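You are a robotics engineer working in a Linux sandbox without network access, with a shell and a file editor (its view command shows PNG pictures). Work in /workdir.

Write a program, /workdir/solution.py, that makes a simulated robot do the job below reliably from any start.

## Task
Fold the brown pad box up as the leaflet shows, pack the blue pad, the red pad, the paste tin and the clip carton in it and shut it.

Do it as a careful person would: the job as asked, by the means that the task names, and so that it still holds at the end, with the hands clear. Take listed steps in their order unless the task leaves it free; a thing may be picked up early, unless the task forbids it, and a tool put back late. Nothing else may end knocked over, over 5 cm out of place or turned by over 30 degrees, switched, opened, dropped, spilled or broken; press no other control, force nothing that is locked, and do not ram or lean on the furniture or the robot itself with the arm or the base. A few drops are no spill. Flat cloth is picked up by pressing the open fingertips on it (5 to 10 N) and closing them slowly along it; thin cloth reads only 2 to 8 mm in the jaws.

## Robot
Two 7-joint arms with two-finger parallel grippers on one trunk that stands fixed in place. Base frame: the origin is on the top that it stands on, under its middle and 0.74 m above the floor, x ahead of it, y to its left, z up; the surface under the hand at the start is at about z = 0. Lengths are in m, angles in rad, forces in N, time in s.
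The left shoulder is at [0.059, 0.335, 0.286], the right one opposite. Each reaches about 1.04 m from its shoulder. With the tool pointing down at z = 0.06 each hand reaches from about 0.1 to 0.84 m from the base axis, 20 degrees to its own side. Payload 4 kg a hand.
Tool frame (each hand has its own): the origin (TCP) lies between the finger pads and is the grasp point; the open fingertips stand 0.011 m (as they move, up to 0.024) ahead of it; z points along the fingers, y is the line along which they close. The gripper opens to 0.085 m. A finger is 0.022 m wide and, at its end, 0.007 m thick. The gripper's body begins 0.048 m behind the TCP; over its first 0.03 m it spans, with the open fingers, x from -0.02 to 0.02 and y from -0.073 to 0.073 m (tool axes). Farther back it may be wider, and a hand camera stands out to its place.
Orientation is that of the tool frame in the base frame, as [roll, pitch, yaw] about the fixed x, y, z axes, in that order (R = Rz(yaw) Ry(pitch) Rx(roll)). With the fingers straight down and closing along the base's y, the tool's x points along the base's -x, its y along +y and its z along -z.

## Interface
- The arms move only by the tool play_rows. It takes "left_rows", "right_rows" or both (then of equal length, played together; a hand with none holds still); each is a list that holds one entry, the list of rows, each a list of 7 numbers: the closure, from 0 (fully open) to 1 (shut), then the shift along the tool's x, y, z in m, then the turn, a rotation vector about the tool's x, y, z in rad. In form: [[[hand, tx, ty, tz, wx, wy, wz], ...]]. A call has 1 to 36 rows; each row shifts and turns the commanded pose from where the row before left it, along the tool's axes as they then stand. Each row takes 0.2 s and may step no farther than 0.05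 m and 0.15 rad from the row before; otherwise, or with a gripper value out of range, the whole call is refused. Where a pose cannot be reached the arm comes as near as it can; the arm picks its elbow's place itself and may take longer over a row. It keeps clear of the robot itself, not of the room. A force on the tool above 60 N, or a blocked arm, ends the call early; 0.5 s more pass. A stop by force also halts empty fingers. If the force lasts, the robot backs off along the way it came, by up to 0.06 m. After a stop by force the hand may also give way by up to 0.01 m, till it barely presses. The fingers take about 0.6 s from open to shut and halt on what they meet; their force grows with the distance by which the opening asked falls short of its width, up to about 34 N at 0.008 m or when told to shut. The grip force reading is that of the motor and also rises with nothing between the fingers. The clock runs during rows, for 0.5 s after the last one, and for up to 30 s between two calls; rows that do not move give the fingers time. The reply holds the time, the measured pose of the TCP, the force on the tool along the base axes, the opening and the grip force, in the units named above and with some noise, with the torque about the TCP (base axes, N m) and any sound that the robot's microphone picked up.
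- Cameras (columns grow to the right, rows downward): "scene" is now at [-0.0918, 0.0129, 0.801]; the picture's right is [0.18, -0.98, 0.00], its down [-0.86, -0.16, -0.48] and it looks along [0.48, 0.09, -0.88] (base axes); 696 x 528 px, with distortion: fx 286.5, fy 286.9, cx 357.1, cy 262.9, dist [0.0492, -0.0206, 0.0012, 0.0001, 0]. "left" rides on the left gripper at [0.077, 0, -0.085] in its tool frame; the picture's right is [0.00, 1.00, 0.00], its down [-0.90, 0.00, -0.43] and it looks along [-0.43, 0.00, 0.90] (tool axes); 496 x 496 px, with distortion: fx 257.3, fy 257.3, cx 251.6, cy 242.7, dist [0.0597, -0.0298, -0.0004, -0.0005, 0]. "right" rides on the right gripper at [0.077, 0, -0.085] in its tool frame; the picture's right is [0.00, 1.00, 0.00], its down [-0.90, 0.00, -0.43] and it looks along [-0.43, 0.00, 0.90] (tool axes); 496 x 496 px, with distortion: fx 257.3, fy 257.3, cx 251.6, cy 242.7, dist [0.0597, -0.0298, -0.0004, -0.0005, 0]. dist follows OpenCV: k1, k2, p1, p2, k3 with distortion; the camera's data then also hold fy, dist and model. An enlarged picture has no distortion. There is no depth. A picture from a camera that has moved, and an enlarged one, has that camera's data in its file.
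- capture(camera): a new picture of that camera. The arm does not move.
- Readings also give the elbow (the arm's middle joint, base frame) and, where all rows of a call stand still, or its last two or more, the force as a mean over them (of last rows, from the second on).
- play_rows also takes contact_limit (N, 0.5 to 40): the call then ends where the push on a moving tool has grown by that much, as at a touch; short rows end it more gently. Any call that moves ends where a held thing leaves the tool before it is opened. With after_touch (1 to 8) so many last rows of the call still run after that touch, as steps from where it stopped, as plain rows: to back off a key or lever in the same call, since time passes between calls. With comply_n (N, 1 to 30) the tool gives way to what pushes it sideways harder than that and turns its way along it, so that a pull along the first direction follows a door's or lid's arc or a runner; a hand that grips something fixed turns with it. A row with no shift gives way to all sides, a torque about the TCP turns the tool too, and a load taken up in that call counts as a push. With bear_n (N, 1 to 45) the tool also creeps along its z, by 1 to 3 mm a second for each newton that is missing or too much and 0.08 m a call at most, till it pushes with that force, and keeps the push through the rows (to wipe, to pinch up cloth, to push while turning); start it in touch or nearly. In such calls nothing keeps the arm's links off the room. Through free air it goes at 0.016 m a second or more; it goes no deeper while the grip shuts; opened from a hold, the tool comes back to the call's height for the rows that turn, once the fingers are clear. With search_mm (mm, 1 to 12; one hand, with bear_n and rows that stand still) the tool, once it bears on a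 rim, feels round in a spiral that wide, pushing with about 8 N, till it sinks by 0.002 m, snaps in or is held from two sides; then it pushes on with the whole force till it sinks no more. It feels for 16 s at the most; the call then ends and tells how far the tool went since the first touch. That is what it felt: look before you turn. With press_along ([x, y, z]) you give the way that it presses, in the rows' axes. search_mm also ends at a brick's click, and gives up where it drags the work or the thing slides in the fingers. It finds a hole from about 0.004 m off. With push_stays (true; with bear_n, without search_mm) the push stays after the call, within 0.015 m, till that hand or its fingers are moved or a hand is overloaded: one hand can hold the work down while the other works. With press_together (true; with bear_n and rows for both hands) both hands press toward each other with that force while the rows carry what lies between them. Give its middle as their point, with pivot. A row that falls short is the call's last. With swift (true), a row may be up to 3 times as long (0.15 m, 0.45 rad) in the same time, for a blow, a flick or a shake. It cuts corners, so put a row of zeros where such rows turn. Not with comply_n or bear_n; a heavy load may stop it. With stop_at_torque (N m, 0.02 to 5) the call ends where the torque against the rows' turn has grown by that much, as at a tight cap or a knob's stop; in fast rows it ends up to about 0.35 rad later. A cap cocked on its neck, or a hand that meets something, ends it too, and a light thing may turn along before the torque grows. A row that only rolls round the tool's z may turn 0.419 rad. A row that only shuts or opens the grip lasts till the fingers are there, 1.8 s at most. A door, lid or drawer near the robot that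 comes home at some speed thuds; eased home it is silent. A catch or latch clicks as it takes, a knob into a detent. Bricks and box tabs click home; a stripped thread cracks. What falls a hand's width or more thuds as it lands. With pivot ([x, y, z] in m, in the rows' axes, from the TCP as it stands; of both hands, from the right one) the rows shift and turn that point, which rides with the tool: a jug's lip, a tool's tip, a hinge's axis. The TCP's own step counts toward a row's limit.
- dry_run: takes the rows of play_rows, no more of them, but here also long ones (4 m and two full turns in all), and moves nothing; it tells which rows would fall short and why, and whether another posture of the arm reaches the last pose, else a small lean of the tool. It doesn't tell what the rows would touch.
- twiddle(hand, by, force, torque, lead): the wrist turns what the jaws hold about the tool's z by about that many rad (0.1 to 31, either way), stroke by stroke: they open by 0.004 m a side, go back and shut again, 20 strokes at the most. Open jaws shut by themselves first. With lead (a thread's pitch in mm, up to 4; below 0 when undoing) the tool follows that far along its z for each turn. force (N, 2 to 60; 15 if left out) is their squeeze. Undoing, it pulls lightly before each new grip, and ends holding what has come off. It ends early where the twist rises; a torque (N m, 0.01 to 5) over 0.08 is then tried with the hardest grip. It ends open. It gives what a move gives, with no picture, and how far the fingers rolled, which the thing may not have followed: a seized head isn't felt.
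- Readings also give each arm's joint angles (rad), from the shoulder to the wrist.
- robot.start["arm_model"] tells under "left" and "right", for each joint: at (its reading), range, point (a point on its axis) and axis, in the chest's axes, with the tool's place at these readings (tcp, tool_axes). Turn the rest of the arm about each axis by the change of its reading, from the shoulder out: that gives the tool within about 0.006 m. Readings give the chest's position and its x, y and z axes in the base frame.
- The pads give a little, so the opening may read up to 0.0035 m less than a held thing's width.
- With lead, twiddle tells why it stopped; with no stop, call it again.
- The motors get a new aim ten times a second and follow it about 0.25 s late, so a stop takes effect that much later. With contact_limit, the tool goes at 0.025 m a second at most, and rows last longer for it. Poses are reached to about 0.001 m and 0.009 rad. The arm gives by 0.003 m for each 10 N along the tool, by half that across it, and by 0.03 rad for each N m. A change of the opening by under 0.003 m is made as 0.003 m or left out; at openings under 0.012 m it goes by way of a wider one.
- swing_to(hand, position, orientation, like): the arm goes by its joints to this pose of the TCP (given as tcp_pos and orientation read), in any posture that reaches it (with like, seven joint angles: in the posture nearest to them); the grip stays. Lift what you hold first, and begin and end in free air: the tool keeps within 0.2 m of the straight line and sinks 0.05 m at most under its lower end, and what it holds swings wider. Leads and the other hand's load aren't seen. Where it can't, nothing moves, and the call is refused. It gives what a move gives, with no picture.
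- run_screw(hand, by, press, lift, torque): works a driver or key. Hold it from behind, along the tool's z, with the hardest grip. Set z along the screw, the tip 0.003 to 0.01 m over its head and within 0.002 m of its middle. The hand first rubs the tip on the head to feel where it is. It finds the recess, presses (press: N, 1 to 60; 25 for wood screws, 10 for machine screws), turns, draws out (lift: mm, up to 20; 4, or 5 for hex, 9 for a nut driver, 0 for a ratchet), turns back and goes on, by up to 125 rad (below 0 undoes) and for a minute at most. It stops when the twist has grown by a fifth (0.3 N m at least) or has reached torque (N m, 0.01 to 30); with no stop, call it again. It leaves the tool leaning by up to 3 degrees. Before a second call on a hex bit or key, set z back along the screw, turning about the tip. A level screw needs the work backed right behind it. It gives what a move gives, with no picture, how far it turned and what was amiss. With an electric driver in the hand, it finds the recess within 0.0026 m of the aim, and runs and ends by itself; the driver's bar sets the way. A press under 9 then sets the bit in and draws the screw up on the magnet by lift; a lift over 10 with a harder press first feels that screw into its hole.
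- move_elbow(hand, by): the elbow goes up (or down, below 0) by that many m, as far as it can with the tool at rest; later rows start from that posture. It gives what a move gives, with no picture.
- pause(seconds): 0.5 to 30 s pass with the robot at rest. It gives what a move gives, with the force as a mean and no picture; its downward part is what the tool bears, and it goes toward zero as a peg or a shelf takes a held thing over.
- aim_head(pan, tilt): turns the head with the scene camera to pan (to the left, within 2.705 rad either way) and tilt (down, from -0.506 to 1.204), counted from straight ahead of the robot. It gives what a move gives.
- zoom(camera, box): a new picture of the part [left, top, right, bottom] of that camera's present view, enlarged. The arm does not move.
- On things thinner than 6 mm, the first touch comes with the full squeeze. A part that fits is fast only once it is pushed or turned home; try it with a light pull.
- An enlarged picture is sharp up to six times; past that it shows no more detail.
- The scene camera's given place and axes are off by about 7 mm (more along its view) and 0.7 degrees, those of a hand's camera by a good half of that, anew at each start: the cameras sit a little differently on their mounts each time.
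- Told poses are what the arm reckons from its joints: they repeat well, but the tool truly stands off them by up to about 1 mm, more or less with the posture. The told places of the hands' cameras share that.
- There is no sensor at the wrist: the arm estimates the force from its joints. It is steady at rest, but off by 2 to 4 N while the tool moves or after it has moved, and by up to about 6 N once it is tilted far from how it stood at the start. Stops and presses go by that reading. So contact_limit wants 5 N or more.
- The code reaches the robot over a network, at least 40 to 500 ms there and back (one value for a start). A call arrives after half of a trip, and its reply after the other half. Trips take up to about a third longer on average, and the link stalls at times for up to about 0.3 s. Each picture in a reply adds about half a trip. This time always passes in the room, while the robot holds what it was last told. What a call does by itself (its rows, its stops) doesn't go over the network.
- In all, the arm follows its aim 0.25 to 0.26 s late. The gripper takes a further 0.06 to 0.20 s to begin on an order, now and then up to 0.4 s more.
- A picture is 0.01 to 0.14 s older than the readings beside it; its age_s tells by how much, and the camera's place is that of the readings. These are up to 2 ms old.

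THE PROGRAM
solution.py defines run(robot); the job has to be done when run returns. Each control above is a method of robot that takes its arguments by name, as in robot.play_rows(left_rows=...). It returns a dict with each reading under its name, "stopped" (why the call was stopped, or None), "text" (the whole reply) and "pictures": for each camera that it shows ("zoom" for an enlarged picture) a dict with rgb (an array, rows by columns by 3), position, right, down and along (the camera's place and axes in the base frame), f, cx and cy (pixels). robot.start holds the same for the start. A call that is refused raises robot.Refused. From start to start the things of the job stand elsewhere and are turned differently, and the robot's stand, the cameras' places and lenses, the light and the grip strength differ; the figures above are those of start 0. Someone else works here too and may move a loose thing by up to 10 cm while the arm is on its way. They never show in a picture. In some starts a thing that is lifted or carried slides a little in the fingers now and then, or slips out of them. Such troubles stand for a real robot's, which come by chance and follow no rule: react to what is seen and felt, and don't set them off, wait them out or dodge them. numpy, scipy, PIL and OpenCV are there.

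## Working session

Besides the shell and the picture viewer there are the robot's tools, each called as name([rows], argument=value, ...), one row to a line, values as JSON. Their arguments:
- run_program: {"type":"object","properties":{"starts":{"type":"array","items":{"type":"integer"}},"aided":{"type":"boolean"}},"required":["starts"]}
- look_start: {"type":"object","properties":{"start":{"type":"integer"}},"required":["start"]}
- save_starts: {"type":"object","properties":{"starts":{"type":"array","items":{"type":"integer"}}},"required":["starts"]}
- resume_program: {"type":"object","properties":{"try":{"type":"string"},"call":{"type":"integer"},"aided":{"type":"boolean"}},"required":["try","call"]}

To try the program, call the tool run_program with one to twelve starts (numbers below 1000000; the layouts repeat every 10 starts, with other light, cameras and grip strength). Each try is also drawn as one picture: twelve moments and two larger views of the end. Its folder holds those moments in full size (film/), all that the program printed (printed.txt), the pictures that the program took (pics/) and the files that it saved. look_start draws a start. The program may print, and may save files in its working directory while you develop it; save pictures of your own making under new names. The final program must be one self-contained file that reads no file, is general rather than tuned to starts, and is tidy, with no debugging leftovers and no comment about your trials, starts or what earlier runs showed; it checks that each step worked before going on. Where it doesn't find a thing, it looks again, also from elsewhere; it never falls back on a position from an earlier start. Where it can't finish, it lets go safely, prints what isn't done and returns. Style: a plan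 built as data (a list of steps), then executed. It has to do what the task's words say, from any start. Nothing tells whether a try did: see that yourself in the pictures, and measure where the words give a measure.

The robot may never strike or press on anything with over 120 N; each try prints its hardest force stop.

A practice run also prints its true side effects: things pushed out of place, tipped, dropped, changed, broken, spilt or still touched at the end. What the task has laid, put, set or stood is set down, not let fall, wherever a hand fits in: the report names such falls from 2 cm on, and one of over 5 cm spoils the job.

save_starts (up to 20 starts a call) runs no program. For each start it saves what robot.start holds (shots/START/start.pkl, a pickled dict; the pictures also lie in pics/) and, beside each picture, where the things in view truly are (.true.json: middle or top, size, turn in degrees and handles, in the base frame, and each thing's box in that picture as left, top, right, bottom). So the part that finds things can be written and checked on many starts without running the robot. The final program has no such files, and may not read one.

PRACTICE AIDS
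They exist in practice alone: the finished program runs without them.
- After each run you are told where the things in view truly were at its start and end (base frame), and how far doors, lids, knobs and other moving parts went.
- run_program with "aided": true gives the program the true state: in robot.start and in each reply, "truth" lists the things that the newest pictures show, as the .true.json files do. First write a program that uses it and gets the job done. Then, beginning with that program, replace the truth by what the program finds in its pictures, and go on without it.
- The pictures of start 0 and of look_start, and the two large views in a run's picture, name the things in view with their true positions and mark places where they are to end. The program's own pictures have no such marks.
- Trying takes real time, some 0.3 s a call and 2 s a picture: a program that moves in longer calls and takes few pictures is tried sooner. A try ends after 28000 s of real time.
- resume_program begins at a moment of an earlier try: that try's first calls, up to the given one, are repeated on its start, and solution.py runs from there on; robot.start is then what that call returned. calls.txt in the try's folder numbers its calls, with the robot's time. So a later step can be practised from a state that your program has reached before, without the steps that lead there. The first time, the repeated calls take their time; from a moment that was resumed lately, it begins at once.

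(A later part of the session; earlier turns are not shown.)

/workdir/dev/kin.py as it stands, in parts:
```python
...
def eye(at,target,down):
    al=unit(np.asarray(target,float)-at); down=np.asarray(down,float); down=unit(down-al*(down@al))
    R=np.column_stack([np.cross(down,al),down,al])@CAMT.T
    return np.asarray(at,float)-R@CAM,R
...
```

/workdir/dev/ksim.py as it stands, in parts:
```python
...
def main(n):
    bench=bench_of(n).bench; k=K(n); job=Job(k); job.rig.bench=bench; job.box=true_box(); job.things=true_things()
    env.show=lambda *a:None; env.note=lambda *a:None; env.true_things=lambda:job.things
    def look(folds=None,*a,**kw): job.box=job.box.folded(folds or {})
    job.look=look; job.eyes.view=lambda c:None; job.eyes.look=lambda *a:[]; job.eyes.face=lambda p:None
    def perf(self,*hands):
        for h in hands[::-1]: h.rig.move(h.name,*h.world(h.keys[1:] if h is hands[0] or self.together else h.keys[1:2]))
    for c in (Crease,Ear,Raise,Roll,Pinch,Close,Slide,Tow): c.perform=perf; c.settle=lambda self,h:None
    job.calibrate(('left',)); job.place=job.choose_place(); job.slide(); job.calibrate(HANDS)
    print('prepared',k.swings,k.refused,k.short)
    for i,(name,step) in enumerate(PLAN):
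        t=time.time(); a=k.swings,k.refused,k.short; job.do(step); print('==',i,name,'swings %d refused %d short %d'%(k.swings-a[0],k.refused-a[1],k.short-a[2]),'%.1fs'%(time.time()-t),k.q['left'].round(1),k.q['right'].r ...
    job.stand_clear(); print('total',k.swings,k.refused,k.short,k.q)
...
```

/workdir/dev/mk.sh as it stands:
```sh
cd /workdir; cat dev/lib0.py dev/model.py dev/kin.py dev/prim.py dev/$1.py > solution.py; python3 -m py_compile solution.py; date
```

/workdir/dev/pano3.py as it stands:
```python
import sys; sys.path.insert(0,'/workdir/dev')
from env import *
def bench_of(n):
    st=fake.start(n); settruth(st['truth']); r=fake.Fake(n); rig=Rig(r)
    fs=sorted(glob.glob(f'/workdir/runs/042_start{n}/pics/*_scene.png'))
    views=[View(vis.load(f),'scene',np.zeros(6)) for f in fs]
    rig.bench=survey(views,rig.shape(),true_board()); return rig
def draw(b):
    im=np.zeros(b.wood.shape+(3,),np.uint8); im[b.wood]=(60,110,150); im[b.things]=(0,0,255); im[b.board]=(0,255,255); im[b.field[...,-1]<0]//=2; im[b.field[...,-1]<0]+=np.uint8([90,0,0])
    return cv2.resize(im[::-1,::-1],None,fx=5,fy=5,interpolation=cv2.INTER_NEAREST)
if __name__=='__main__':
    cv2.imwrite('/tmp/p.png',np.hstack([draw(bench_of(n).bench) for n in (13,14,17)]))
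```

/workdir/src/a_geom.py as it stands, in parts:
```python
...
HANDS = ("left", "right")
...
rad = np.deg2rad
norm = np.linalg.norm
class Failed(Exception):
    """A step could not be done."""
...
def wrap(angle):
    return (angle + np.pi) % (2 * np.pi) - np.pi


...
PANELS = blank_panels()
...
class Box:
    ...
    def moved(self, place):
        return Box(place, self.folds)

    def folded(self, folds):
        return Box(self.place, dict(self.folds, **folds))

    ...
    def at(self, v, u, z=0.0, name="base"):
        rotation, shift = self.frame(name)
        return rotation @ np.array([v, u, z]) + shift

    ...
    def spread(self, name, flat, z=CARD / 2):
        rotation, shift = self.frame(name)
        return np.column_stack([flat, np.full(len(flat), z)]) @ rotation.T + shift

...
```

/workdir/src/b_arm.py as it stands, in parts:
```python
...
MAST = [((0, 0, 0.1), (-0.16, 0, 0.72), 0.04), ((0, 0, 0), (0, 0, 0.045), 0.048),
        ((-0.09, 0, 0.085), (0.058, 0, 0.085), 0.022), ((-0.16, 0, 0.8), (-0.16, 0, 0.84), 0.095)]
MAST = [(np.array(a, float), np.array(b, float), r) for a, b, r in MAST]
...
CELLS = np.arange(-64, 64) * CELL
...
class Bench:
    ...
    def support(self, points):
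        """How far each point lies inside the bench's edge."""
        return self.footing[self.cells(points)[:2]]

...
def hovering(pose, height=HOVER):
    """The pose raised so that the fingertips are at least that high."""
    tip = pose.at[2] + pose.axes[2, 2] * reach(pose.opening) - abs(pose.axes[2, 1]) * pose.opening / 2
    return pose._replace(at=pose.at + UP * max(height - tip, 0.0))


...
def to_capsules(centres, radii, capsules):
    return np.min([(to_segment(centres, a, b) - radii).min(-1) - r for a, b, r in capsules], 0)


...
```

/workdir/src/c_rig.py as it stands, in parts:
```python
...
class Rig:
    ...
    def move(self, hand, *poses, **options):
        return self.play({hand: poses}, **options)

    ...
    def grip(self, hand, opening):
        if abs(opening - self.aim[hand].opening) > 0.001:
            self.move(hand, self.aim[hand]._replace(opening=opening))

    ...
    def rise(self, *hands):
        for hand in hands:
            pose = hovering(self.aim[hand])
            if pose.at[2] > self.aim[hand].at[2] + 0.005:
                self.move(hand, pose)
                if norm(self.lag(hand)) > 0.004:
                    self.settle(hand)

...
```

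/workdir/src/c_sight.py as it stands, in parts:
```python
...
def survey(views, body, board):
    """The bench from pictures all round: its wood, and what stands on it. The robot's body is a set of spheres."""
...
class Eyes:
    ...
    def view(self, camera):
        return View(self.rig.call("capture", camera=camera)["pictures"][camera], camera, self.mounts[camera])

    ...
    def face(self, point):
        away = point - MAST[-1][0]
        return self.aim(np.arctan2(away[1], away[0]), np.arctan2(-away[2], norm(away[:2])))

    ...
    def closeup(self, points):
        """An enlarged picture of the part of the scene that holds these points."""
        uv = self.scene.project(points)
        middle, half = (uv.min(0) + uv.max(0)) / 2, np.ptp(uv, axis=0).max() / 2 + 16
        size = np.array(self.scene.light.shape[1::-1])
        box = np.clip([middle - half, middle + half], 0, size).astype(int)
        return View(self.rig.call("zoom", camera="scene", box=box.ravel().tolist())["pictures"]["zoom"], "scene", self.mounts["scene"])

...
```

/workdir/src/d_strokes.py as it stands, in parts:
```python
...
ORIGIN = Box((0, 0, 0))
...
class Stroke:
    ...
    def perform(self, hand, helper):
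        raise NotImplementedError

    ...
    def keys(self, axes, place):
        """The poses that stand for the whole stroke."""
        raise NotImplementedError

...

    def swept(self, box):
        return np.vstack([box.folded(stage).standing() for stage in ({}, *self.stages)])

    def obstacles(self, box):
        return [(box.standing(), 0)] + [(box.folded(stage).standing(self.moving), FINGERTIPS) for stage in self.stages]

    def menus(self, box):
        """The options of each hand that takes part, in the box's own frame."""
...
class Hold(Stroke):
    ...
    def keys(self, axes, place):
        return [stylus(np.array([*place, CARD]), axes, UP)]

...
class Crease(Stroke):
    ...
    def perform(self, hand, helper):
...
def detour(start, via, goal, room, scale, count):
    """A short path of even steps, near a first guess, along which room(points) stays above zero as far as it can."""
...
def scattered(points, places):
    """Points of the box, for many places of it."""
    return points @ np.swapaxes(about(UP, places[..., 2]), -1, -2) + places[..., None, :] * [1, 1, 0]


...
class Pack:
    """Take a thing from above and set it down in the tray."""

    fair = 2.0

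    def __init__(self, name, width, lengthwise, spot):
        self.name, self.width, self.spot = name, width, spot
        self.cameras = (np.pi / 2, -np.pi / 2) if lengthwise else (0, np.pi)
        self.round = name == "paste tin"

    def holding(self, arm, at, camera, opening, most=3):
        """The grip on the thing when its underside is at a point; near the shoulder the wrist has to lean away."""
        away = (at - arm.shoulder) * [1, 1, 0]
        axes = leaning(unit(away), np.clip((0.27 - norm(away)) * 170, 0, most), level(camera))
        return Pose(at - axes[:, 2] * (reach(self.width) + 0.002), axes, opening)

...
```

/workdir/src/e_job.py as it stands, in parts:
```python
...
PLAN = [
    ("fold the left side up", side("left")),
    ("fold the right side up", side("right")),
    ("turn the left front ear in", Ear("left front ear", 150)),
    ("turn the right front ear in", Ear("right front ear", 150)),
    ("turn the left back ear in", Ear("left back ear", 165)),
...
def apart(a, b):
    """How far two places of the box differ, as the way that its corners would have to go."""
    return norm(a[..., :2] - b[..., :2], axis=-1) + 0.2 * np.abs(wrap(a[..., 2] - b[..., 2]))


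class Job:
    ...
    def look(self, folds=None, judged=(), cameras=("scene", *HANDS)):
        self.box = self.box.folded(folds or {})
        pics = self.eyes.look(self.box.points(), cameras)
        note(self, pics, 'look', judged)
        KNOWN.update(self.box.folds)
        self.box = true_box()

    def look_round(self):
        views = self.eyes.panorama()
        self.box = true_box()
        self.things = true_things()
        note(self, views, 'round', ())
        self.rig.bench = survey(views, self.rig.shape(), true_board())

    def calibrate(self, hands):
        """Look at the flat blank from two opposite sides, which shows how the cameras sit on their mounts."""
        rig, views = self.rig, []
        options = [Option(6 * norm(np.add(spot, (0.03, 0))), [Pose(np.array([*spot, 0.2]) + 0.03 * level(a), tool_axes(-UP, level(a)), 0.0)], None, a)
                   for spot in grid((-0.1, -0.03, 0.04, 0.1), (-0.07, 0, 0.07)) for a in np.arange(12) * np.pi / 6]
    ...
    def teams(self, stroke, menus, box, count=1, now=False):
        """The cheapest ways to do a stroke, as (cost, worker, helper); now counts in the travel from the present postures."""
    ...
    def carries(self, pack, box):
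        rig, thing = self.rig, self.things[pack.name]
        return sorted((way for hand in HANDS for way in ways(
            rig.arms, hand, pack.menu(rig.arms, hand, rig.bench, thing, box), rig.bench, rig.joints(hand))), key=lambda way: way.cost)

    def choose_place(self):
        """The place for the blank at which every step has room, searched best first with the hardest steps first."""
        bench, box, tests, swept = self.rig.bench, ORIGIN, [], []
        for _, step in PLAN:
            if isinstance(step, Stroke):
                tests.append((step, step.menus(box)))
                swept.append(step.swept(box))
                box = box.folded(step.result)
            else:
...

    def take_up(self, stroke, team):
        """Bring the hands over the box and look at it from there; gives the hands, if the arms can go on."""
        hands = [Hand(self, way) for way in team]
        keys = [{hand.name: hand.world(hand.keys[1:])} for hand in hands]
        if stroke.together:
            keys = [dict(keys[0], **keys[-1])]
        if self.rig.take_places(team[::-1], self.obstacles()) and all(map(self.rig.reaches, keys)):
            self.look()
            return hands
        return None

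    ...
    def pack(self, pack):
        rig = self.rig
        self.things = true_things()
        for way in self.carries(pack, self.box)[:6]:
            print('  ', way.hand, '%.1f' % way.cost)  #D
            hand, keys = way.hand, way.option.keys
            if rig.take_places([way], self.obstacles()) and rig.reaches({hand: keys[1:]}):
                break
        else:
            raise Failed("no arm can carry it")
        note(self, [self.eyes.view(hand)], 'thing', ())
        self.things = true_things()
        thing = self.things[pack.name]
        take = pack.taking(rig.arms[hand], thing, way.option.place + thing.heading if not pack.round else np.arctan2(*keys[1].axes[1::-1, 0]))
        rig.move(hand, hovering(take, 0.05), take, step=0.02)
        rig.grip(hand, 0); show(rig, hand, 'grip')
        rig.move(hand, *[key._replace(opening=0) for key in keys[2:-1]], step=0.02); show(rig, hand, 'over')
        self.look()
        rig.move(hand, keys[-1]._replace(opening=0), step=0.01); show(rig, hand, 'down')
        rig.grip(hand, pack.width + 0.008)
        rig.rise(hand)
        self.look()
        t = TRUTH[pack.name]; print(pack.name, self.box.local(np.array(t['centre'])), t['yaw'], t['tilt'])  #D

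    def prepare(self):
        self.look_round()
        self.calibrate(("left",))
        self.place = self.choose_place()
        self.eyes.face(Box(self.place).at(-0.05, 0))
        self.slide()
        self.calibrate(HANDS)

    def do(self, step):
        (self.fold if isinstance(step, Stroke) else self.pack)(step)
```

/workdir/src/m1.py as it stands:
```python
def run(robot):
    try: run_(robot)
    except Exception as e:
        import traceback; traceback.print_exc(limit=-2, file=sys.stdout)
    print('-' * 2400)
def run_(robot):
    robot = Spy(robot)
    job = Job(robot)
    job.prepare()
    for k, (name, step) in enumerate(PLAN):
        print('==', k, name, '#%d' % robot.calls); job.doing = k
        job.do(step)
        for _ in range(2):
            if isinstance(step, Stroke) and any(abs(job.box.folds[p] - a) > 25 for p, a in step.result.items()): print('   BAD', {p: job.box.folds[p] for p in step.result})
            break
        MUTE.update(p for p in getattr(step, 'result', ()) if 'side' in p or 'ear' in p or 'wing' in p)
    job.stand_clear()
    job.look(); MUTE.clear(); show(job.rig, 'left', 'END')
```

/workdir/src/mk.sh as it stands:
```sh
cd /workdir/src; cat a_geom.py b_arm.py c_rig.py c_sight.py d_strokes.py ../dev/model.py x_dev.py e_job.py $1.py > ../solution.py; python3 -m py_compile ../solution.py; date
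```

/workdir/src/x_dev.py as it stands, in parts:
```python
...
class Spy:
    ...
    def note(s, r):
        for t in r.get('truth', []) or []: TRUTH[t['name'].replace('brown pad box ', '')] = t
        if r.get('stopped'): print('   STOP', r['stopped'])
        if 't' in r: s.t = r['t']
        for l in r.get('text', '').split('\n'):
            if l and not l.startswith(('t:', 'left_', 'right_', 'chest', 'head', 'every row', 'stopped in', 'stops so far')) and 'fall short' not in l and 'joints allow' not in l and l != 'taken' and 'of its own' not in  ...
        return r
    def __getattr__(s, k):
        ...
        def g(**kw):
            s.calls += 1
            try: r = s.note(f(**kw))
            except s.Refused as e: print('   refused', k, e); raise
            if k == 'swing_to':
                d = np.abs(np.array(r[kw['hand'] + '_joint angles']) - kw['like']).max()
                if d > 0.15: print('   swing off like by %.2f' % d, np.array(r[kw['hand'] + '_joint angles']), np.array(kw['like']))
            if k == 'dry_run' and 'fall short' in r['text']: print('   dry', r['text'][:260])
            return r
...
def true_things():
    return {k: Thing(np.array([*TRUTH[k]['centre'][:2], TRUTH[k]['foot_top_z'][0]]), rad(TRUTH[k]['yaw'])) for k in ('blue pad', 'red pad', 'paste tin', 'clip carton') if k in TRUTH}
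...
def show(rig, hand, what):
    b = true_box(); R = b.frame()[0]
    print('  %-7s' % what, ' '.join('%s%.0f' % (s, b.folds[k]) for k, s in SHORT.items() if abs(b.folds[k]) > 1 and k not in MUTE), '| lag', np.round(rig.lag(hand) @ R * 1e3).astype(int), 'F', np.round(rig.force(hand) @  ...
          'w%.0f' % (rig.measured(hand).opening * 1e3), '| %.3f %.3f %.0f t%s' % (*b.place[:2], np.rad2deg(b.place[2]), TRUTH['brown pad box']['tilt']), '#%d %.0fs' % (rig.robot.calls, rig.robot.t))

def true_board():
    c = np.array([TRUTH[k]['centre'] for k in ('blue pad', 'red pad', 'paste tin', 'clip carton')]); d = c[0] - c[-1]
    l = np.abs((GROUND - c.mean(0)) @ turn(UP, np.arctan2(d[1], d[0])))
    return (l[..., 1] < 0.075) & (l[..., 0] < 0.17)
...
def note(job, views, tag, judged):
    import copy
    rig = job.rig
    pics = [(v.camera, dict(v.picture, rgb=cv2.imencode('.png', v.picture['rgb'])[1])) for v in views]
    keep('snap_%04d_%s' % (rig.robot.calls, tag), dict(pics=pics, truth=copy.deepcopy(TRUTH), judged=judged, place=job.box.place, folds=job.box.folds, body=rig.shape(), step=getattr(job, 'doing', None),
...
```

```bash
cd /workdir; python3 - <<'EOF'
p='src/e_job.py'; s=open(p).read()
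a=s.index('    def choose_place(self)'); b=s.index('    def take_up(self')
new='''    def roomy_places(self, swept):
        """Places where the blank lies on the bench and its flaps clear the robot, with a penalty for each, the best first."""
        bench, arms = self.rig.bench, self.rig.arms.values()
        places = np.array([self.box.place, *itertools.product(CELLS[24:-24:2], CELLS[16:-16:2], rad(np.arange(-180, 180, 15)))])
        body, flat = (np.vstack([ORIGIN.spread(name, PANELS[name].outline) for name in names]) for names in (("base", "lid"), PANELS))
        places = places[bench.support(scattered(body, places)).min(1) > 0.01]
        margin = bench.margin(scattered(flat, places)).min(1)
        places, margin = places[margin > 0.012], margin[margin > 0.012]
        swept = np.unique(np.round(swept / 0.03), axis=0) * 0.03
        room = to_capsules(scattered(swept, places), 0, MAST + [arm.column for arm in arms])
        far = np.max([norm(places[:, :2] - arm.shoulder[:2], axis=1) for arm in arms], 0)
        penalty = 6 * np.maximum(1 - room / 0.14, 0) ** 2 + 3 * np.maximum(1 - margin / 0.06, 0) ** 2 + 10 * np.maximum(far - 0.65, 0)
        order = np.argsort(penalty + 2 * apart(places, self.box.place))
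        order = order[room[order] > 0.03][:300]
        return places[order], penalty[order]

    def awkwardness(self, step, box, menus):
        """How much more a step costs at a place than where there is plenty of room."""
        found = [team[0] for team in self.teams(step, menus, box)] if menus else [way.cost for way in self.carries(step, box)]
        return max(min(found, default=np.inf) - step.fair, 0)

    def choose_places(self, steps):
        """A place for the box at each step, so that all have room and it is seldom moved.

        The cheapest sequence is found from hopeful guesses, which are replaced by true costs along it till none is left."""
        states = [ORIGIN.folded(self.box.folds)]
        for step in steps:
            states.append(states[-1].folded(step.result))
        menus = [step.menus(state) for step, state in zip(steps, states)]
        places, penalty = self.roomy_places(np.vstack([step.swept(state) for step, state in zip(steps, states)]))
        if not len(places):
            raise Failed("there is no room to work on the box")
        distance = apart(places[:, None], places)
        moves = np.where(distance > 0, 1.2 + 5 * distance, 0)
        extra, known = np.zeros((len(steps), len(places))), np.zeros((len(steps), len(places)), bool)
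        trouble, passable = np.ones(len(steps)), set()
        count = 0; t0 = time.time()  #D
        while True:
            total, sources = 2 * apart(places, self.box.place) + 0.5 * (apart(places, self.box.place) > 0), []
            for k in range(len(steps)):
                through = total[:, None] + moves + 100 * (k == 0) * (distance > 0)
                sources.append(through.argmin(0))
                total = through.min(0) + extra[k] + penalty / len(steps)
            if not np.isfinite(total.min()):
                raise Failed("there is no room to work on the box")
            path = [total.argmin()]
            for source in sources[:0:-1]:
                path.insert(0, source[path[0]])
            doubts = [k for k, n in enumerate(path) if not known[k, n]]
            tows = [tow for tow in zip(range(1, len(path)), path, path[1:]) if tow[1] != tow[2] and tow not in passable]
            if tows:
                k, a, b = tows[0]
                if self.course(states[k].moved(places[a]), places[b])[1] < 0.003:
                    passable.add(tows[0])
                else:
                    moves += 3 * np.exp(-(distance[a, :, None] ** 2 + distance[b] ** 2) / 0.06 ** 2) * (distance > 0)
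                    moves[a, b] = np.inf
                    print('   no tow', k, places[a], places[b])  #D
            elif doubts:
                k = max(doubts, key=trouble.__getitem__)
                n = path[k]
                cost = self.awkwardness(steps[k], states[k].moved(places[n]), menus[k])
                extra[k] = np.where(known[k], extra[k], np.maximum(extra[k], min(cost, 4) * np.exp(-(distance[n] / 0.05) ** 2)))
                extra[k, n], known[k, n] = cost + cost ** 2 / 4, True
                trouble[k] += 0.3 * (min(cost, 8) - trouble[k])
                count += 1  #D
            else:
                print('places', total.min(), count, len(places), '%.0fs' % (time.time() - t0), extra[range(len(path)), path].round(1))  #D
                for k, n in enumerate(path): (k == 0 or n != path[k - 1]) and print('   from', k, places[n] * [1, 1, 57.3])  #D
                return places[path]

    # ------------------------------------------------------------ doing

    def course(self, box, goal):
        """Places that lead the box to a goal, and by how much it comes too near to something on the way."""
        rig, here, shape = self.rig, box.place, box.moved(ORIGIN.place)
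        rim = np.vstack([shape.spread(name, panel.outline) for name, panel in PANELS.items()])
        standing = np.unique(np.round(shape.standing() / 0.02), axis=0) * 0.02
        middles = np.array([[0.0, 0, 0], [-0.1, 0, 0]])
        posts = MAST[:-1] + [arm.column for arm in rig.arms.values()]

        def room(places):
            free = to_capsules(scattered(standing, places), 0.02, posts) if len(standing) else 1
            return np.minimum(np.minimum(rig.bench.margin(scattered(rim, places)).min(-1) - 0.02, free),
                              rig.bench.support(scattered(middles, places)).min(-1) - 0.06)

        spin = wrap(goal[2] - here[2])
        goals = [np.append(goal[:2], here[2] + a) for a in (spin, spin - 2 * np.pi * np.sign(spin))[:1 + (abs(spin) > 2)]]
        path = np.linspace(here, goals[0], 25)
        least = min(room(path[[0, -1]]).min(), 0)
        if room(path).min() < least - 0.002:
            path = min((detour(here, (here + end) / 2, end, room, np.array([1, 1, 0.2]), 24) for end in goals),
                       key=lambda found: found[1])[0]
        return path, least - room(path).min() - 0.005

    def slide(self):
        """Bring the box to the place chosen for the work, in as few legs as the arms' reach allows."""
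        kind = Tow if len(self.box.standing()) else Slide
        for _ in range(8):
            if apart(self.box.place, self.place) < kind.tolerance:
                return
            course, found = self.course(self.box, self.place)[0], []
            for share in (24, 18, 12, 6):
                stroke = kind(self.box, course[:share + 1:3])
                found += [(cost + (24 - share) / 3, course[share], stroke, team)
                          for cost, *team in self.teams(stroke, stroke.menus(self.box), self.box, 2, True)]
                if any(entry[0] < (30 - share) / 3 for entry in found):
                    break
            for c_, goal, stroke, team in sorted(found, key=lambda entry: entry[0])[:5]:
                print('slide', self.box.place, '->', goal, [(w.hand, w.option.place) for w in team], '%.1f' % c_)  #D
                hands = self.take_up(stroke, team)
                if hands:
                    if apart(self.box.place, course[0]) < 0.012:
                        stroke.perform(*hands)
                        self.rig.rise(*HANDS)
                        self.box = self.box.moved(goal)
                        self.look()
                    break
            else:
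                return

'''
s=s[:a]+new+s[b:]
s=s.replace('''        self.place = self.choose_place()
''','''        self.places = self.choose_places([step for _, step in PLAN])
        self.place = self.places[0]
''')
s=s.replace('''    def do(self, step):
''','''    def do(self, step):
        self.place = self.places[[s for _, s in PLAN].index(step)]
''')
s=s.replace('''        self.things = true_things()
        for way in self.carries''','''        self.things = true_things()
        if apart(self.box.place, self.place) > 0.03:
            self.slide()
        for way in self.carries''')
open(p,'w').write(s)
p='src/d_strokes.py'; s=open(p).read()
s=s.replace('''    fair = 2.0

    def __init__(self, name, width''','''    fair, result = 2.0, {}

    def __init__(self, name, width''')
s=s.replace('''    def holding(self, arm, at''','''    def swept(self, box):
        return box.standing()

    def menus(self, box):
        return None

    def holding(self, arm, at''')
open(p,'w').write(s)
p='dev/ksim.py'; s=open(p).read()
s=s.replace("job.place=job.choose_place();","job.places=job.choose_places([s for _,s in PLAN]); job.place=job.places[0];")
open(p,'w').write(s)
EOF
export OMP_NUM_THREADS=1; (python3 dev/ksim.py 13 > /tmp/a13.txt 2>&1 & python3 dev/ksim.py 17 > /tmp/a17.txt 2>&1; wait); cut -c1-200 /tmp/a13.txt; grep -E "place|total|Error|Failed|from|tow" /tmp/a17.txt
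```

```text
places 11.150643024335618 173 76 95s [0.  0.  0.  0.  0.  0.  0.  0.3 0.  0.  0.  0.6 0.  0.5 0.  0.  0.  0.  0. ]
   from 0 [ -0.2    -0.275 -45.003]
   from 11 [ -0.15   -0.25  -30.002]
   from 14 [-0.175 -0.225  0.   ]
slide [ 0.077 -0.127 -0.681] -> [-0.2   -0.275 -0.785] [('left', (0.085, 0.09)), ('right', (-0.14, -0.09))] 3.0
prepared 27 0 0
  costs ['0.5', '0.7', '0.7', '0.7', '0.8']
   left z[ 0.  0. -1.] x[-0. -1.  0.] -0.04 c0.2 right z[ 0.18  0.18 -0.97] x[ 0.7 -0.7 -0. ] (0.035, -0.07) c0.3
== 0 fold the left side up swings 2 refused 0 short 0 1.1s [ 1.6  0.9 -0.5  1.2  0.4  1.1  0.2] [-2.6  0.5  0.7  2.  -0.4  1.   1.9]
  costs ['1.7', '1.8', '1.9', '1.9', '1.9']
   right z[ 0.25 -0.17 -0.95] x[ 0.   1.  -0.2] 0 c1.2 left z[-0.18 -0.18 -0.97] x[ 0.7  0.7 -0.3] (0, 0.07) c0.5
== 1 fold the right side up swings 5 refused 0 short 0 0.9s [ 1.5  0.8 -0.5  1.3  0.1  1.  -1.9] [-2.6  0.7  1.1  2.1  2.2 -1.2  1.9]
  costs ['1.2', '1.3', '1.4', '1.5', '1.5']
   left z[ 0.21 -0.   -0.98] x[-1.   0.  -0.2] None c0.6 right z[ 0.18  0.18 -0.97] x[-0.7  0.7  0. ] (-0.04, -0.035) c0.4
== 2 turn the left front ear in swings 4 refused 0 short 0 1.0s [ 1.5  0.9 -0.9  1.3 -2.2 -1.3 -1.8] [-2.6  0.7  1.1  1.9  2.6 -1.2  2.4]
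  costs ['0.9', '0.9', '1.0', '1.0', '1.1']
   right z[ 0.    0.21 -0.98] x[0.  1.  0.2] None c0.5 left z[ 0.  0. -1.] x[-1.  0.  0.] (0, 0.07) c0.2
== 3 turn the right front ear in swings 2 refused 0 short 0 1.0s [ 1.6  1.  -0.9  1.2 -2.4 -1.3 -1.6] [-2.1  0.7  1.2  2.1  2.6 -1.   1.2]
  costs ['1.3', '1.4', '1.4', '1.4', '1.4']
   left z[-0.21  0.   -0.98] x[-1.   0.   0.2] None c0.7 right z[ 0.18  0.18 -0.97] x[0.7 0.7 0.3] (0.035, -0.035) c0.4
== 4 turn the left back ear in swings 2 refused 0 short 0 1.1s [ 1.4  1.  -0.9  1.3 -2.6 -1.3 -1.5] [-2.6  0.5  0.8  2.1  2.8 -1.   0.4]
  costs ['0.8', '0.9', '1.0', '1.0', '1.0']
   right z[ 0.    0.21 -0.98] x[0.  1.  0.2] None c0.4 left z[ 0.  0. -1.] x[-1.  0.  0.] (0, 0.07) c0.2
== 5 turn the right back ear in swings 2 refused 0 short 0 0.6s [ 1.6  1.  -0.9  1.2 -2.4 -1.3 -1.6] [-2.4  0.7  1.1  1.9  2.6 -1.   1.3]
  costs ['1.2', '1.4', '1.4', '1.5', '1.6']
   right z[ 0.    0.47 -0.88] x[1. 0. 0.] -0.03 c0.8 left z[-0.18 -0.18 -0.97] x[-0.7 -0.7  0.3] (-0.04, -0.035) c0.4
== 6 crease the top of the front wall swings 6 refused 0 short 0 1.0s [ 1.6  1.1 -0.8  0.9 -2.7 -1.2 -2.2] [-2.7  0.5  0.1  2.1  0.2  1.   1.8]
  costs ['1.8', '1.9', '2.1', '2.1', '2.2']
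   right z[ 0.    0.26 -0.97] x[-0.  -1.  -0.3] -0.06 c0.4 left z[-0.   -0.26 -0.97] x[-1.  0. -0.] (0.005, 0.025) c0.4
== 7 raise the front wall swings 2 refused 0 short 0 1.4s [ 1.5  0.9 -0.9  1.4 -2.4 -0.9 -1.6] [-2.6  0.6  0.7  2.  -0.3  1.1  1.1]
  costs ['1.1', '1.3', '1.4', '1.4', '1.4']
   right z[ 0.    0.47 -0.88] x[-0.  -0.9 -0.5] -0.03 c0.7 left z[ 0.  0. -1.] x[-1.  0.  0.] (-0.02, 0.06) c0.3
== 8 roll the front wall over the ears swings 3 refused 0 short 0 1.5s [ 1.6  1.  -0.9  1.2 -2.4 -1.3 -1.6] [-2.3  0.6  0.7  2.1 -0.1  1.   0.7]
  costs ['1.5', '1.5', '1.6', '1.9', '2.0']
   right z[ 0.    0.47 -0.88] x[-0.  -0.9 -0.5] -0.03 c0.9 left z[-0.18 -0.18 -0.97] x[-0.7  0.7 -0. ] (-0.045, 0.03) c0.5
== 9 press its tabs into the slots swings 2 refused 0 short 0 0.8s [ 1.5  1.  -0.9  1.3 -2.6 -1.1 -0.7] [-3.   0.5 -0.2  2.1  0.4  1.1  0.2]
  costs ['1.5', '1.5', '1.5', '1.6', '1.7']
   left z[-0.25  0.17 -0.95] x[0.  1.  0.2] -0.012 c1.0 right z[ 0.  0. -1.] x[-1.  0.  0.] (-0.145, -0.09) c0.4
== 10 fold the left wing of the lid up swings 3 refused 0 short 0 1.1s [ 1.6  1.3 -1.5  1.2 -2.1 -1.7 -0.4] [-2.7  0.8  1.1  1.8 -0.8  1.1  0.1]
slide [-0.2   -0.275 -0.785] -> [-0.15  -0.25  -0.524] [('left', (0.03, 0.119, 0.03))] 0.2
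  costs ['2.3', '2.4', '2.4', '2.4', '2.4']
   right z[-0.26  0.   -0.97] x[-1.   0.   0.3] 0.012 c1.6 left z[-0.26  0.   -0.97] x[ 0.  1. -0.] (-0.145, 0.06) c0.6
== 11 fold the right wing of the lid up swings 5 refused 0 short 0 3.1s [ 1.4  1.1 -1.3  1.4 -2.3 -1.2 -0.6] [-2.8  0.4  0.7  2.2 -0.5  0.4  0.1]
  costs ['1.5', '1.5', '1.5', '1.5', '1.5']
   right z[ 0.    0.26 -0.97] x[-1.  0.  0.] 0.04 c0.6 left z[-0.33 -0.33 -0.88] x[ 0.6  0.6 -0.5] (-0.16, -0.04) c0.9
== 12 fold the tuck of the lid up swings 2 refused 0 short 0 1.4s [ 1.4  1.1 -1.2  1.5 -2.2 -0.8  0.2] [-2.6  1.   1.3  1.7 -0.8  1.2  0.4]
  costs ['2.7', '3.0', '4.3', '4.3', '5.2']
   right z[ 0.57  0.   -0.82] x[-0.8  0.  -0.6] -1 c2.0 left z[-0.18 -0.18 -0.97] x[ 0.7  0.7 -0.3] (-0.04, 0) c0.4
== 13 raise the back wall swings 2 refused 0 short 0 1.3s [ 1.4  0.9 -0.9  1.4 -2.6 -1.   0.6] [-2.   0.8  1.7  2.5 -1.5  0.8  1. ]
slide [-0.15  -0.25  -0.524] -> [-0.175 -0.225 -0.   ] [('right', (0, -0.119, 0.03))] 0.4
   left 1.2
blue pad [0.519 0.176 0.021] 51.0 0
== 14 pack the blue pad swings 11 refused 0 short 0 4.6s [ 1.6  1.3 -1.3  0.8 -2.  -1.6 -0.9] [-2.3  0.2  0.   1.6  0.   1.3  0.3]
   left 0.9
red pad [0.461 0.226 0.021] 46.0 0
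== 15 pack the red pad swings 4 refused 0 short 0 1.0s [ 1.6  1.  -1.1  1.3  0.9  1.3 -1.1] [-2.3  0.2  0.   1.6  0.   1.3  0.3]
   left 0.5
paste tin [0.401 0.278 0.023] 57.0 0
== 16 pack the paste tin swings 2 refused 0 short 0 1.3s [ 1.5  0.9 -1.   1.4  0.8  1.2 -2.6] [-2.3  0.2  0.   1.6  0.   1.3  0.3]
   left 1.4
clip carton [0.344 0.327 0.023] 53.0 0
== 17 pack the clip carton swings 5 refused 0 short 0 1.2s [ 1.6  1.  -0.8  1.  -2.4 -1.3 -2.3] [-2.3  0.2  0.   1.6  0.   1.3  0.3]
  costs ['1.6', '1.6', '1.7', '1.7', '1.8']
   right z[ 0.17  0.   -0.98] x[-1.   0.  -0.2] 0 c0.7 left z[-0.5  -0.22 -0.84] x[ 0.   1.  -0.3] 0 c0.8
== 18 shut the lid swings 4 refused 0 short 0 0.5s [ 1.6  0.7  0.   1.7 -0.9  0.7 -2.4] [-2.6  0.8  1.5  2.2 -0.8  1.1  1.3]
total 98 0 0 {'left': array([ 1.45 ,  0.15 ,  0.   ,  1.65 ,  0.   ,  1.34 , -2.373]), 'right': array([-2.61 ,  0.15 ,  0.   ,  1.65 ,  0.   ,  1.34 ,  1.326])}
places 10.333105554888917 178 93 110s [0.  0.  0.  0.  0.  0.  0.  0.4 0.  0.  0.  0.  0.  0.2 0.  0.  0.  0.  0. ]
   from 0 [ -0.225  -0.25  -60.004]
   from 12 [ -0.175  -0.275 -30.002]
   from 14 [-0.175 -0.225  0.   ]
total 123 4 0 {'left': array([ 1.45 ,  0.15 ,  0.   ,  1.65 ,  0.   ,  1.34 , -2.373]), 'right': array([-2.61 ,  0.15 ,  0.   ,  1.65 ,  0.   ,  1.34 ,  1.326])}
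```

```bash
cd /workdir; python3 - <<'EOF'
p='src/e_job.py'; s=open(p).read()
s=s.replace('''        self.rig.bench = survey(views, self.rig.shape(), true_board())
''','''        self.rig.bench = survey(views, self.rig.shape(), true_board())
        spots = np.array([t.at for t in self.things.values()])  #D
        self.eyes.face(spots.mean(0))  #D
        note(self, [self.eyes.scene, self.eyes.closeup(np.vstack([spots + d for d in np.vstack([np.eye(3), -np.eye(3)]) * 0.08]))], 'board', ())  #D
        self.eyes.face(self.box.at(-0.05, 0))  #D
''')
s=s.replace('''        rig.move(hand, hovering(take, 0.05), take, step=0.02)
        rig.grip(hand, 0); show(rig, hand, 'grip')
        rig.move(hand, *[key._replace(opening=0) for key in keys[2:-1]], step=0.02); show(rig, hand, 'over')
''','''        rig.move(hand, hovering(take, 0.05), step=0.02)
        note(self, [self.eyes.view(hand)], 'near', ())  #D
        rig.move(hand, take, step=0.02)
        rig.grip(hand, 0); show(rig, hand, 'grip')
        rig.move(hand, keys[2]._replace(opening=0), step=0.02)
        note(self, [self.eyes.view(hand)], 'held', ())  #D
        rig.move(hand, *[key._replace(opening=0) for key in keys[3:-1]], step=0.02); show(rig, hand, 'over')
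''')
open(p,'w').write(s)
p='src/x_dev.py'; s=open(p).read()
s=s.replace("            if k == 'dry_run' and","            if k == 'pause' and 0: pass\n            if k == 'dry_run' and")
open(p,'w').write(s)
p='src/m1.py'; s=open(p).read()
s=s.replace("print('-' * 2400)","print('-' * 2000)")
open(p,'w').write(s)
EOF
sh src/mk.sh m1
```

```text
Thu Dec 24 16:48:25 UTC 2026
```

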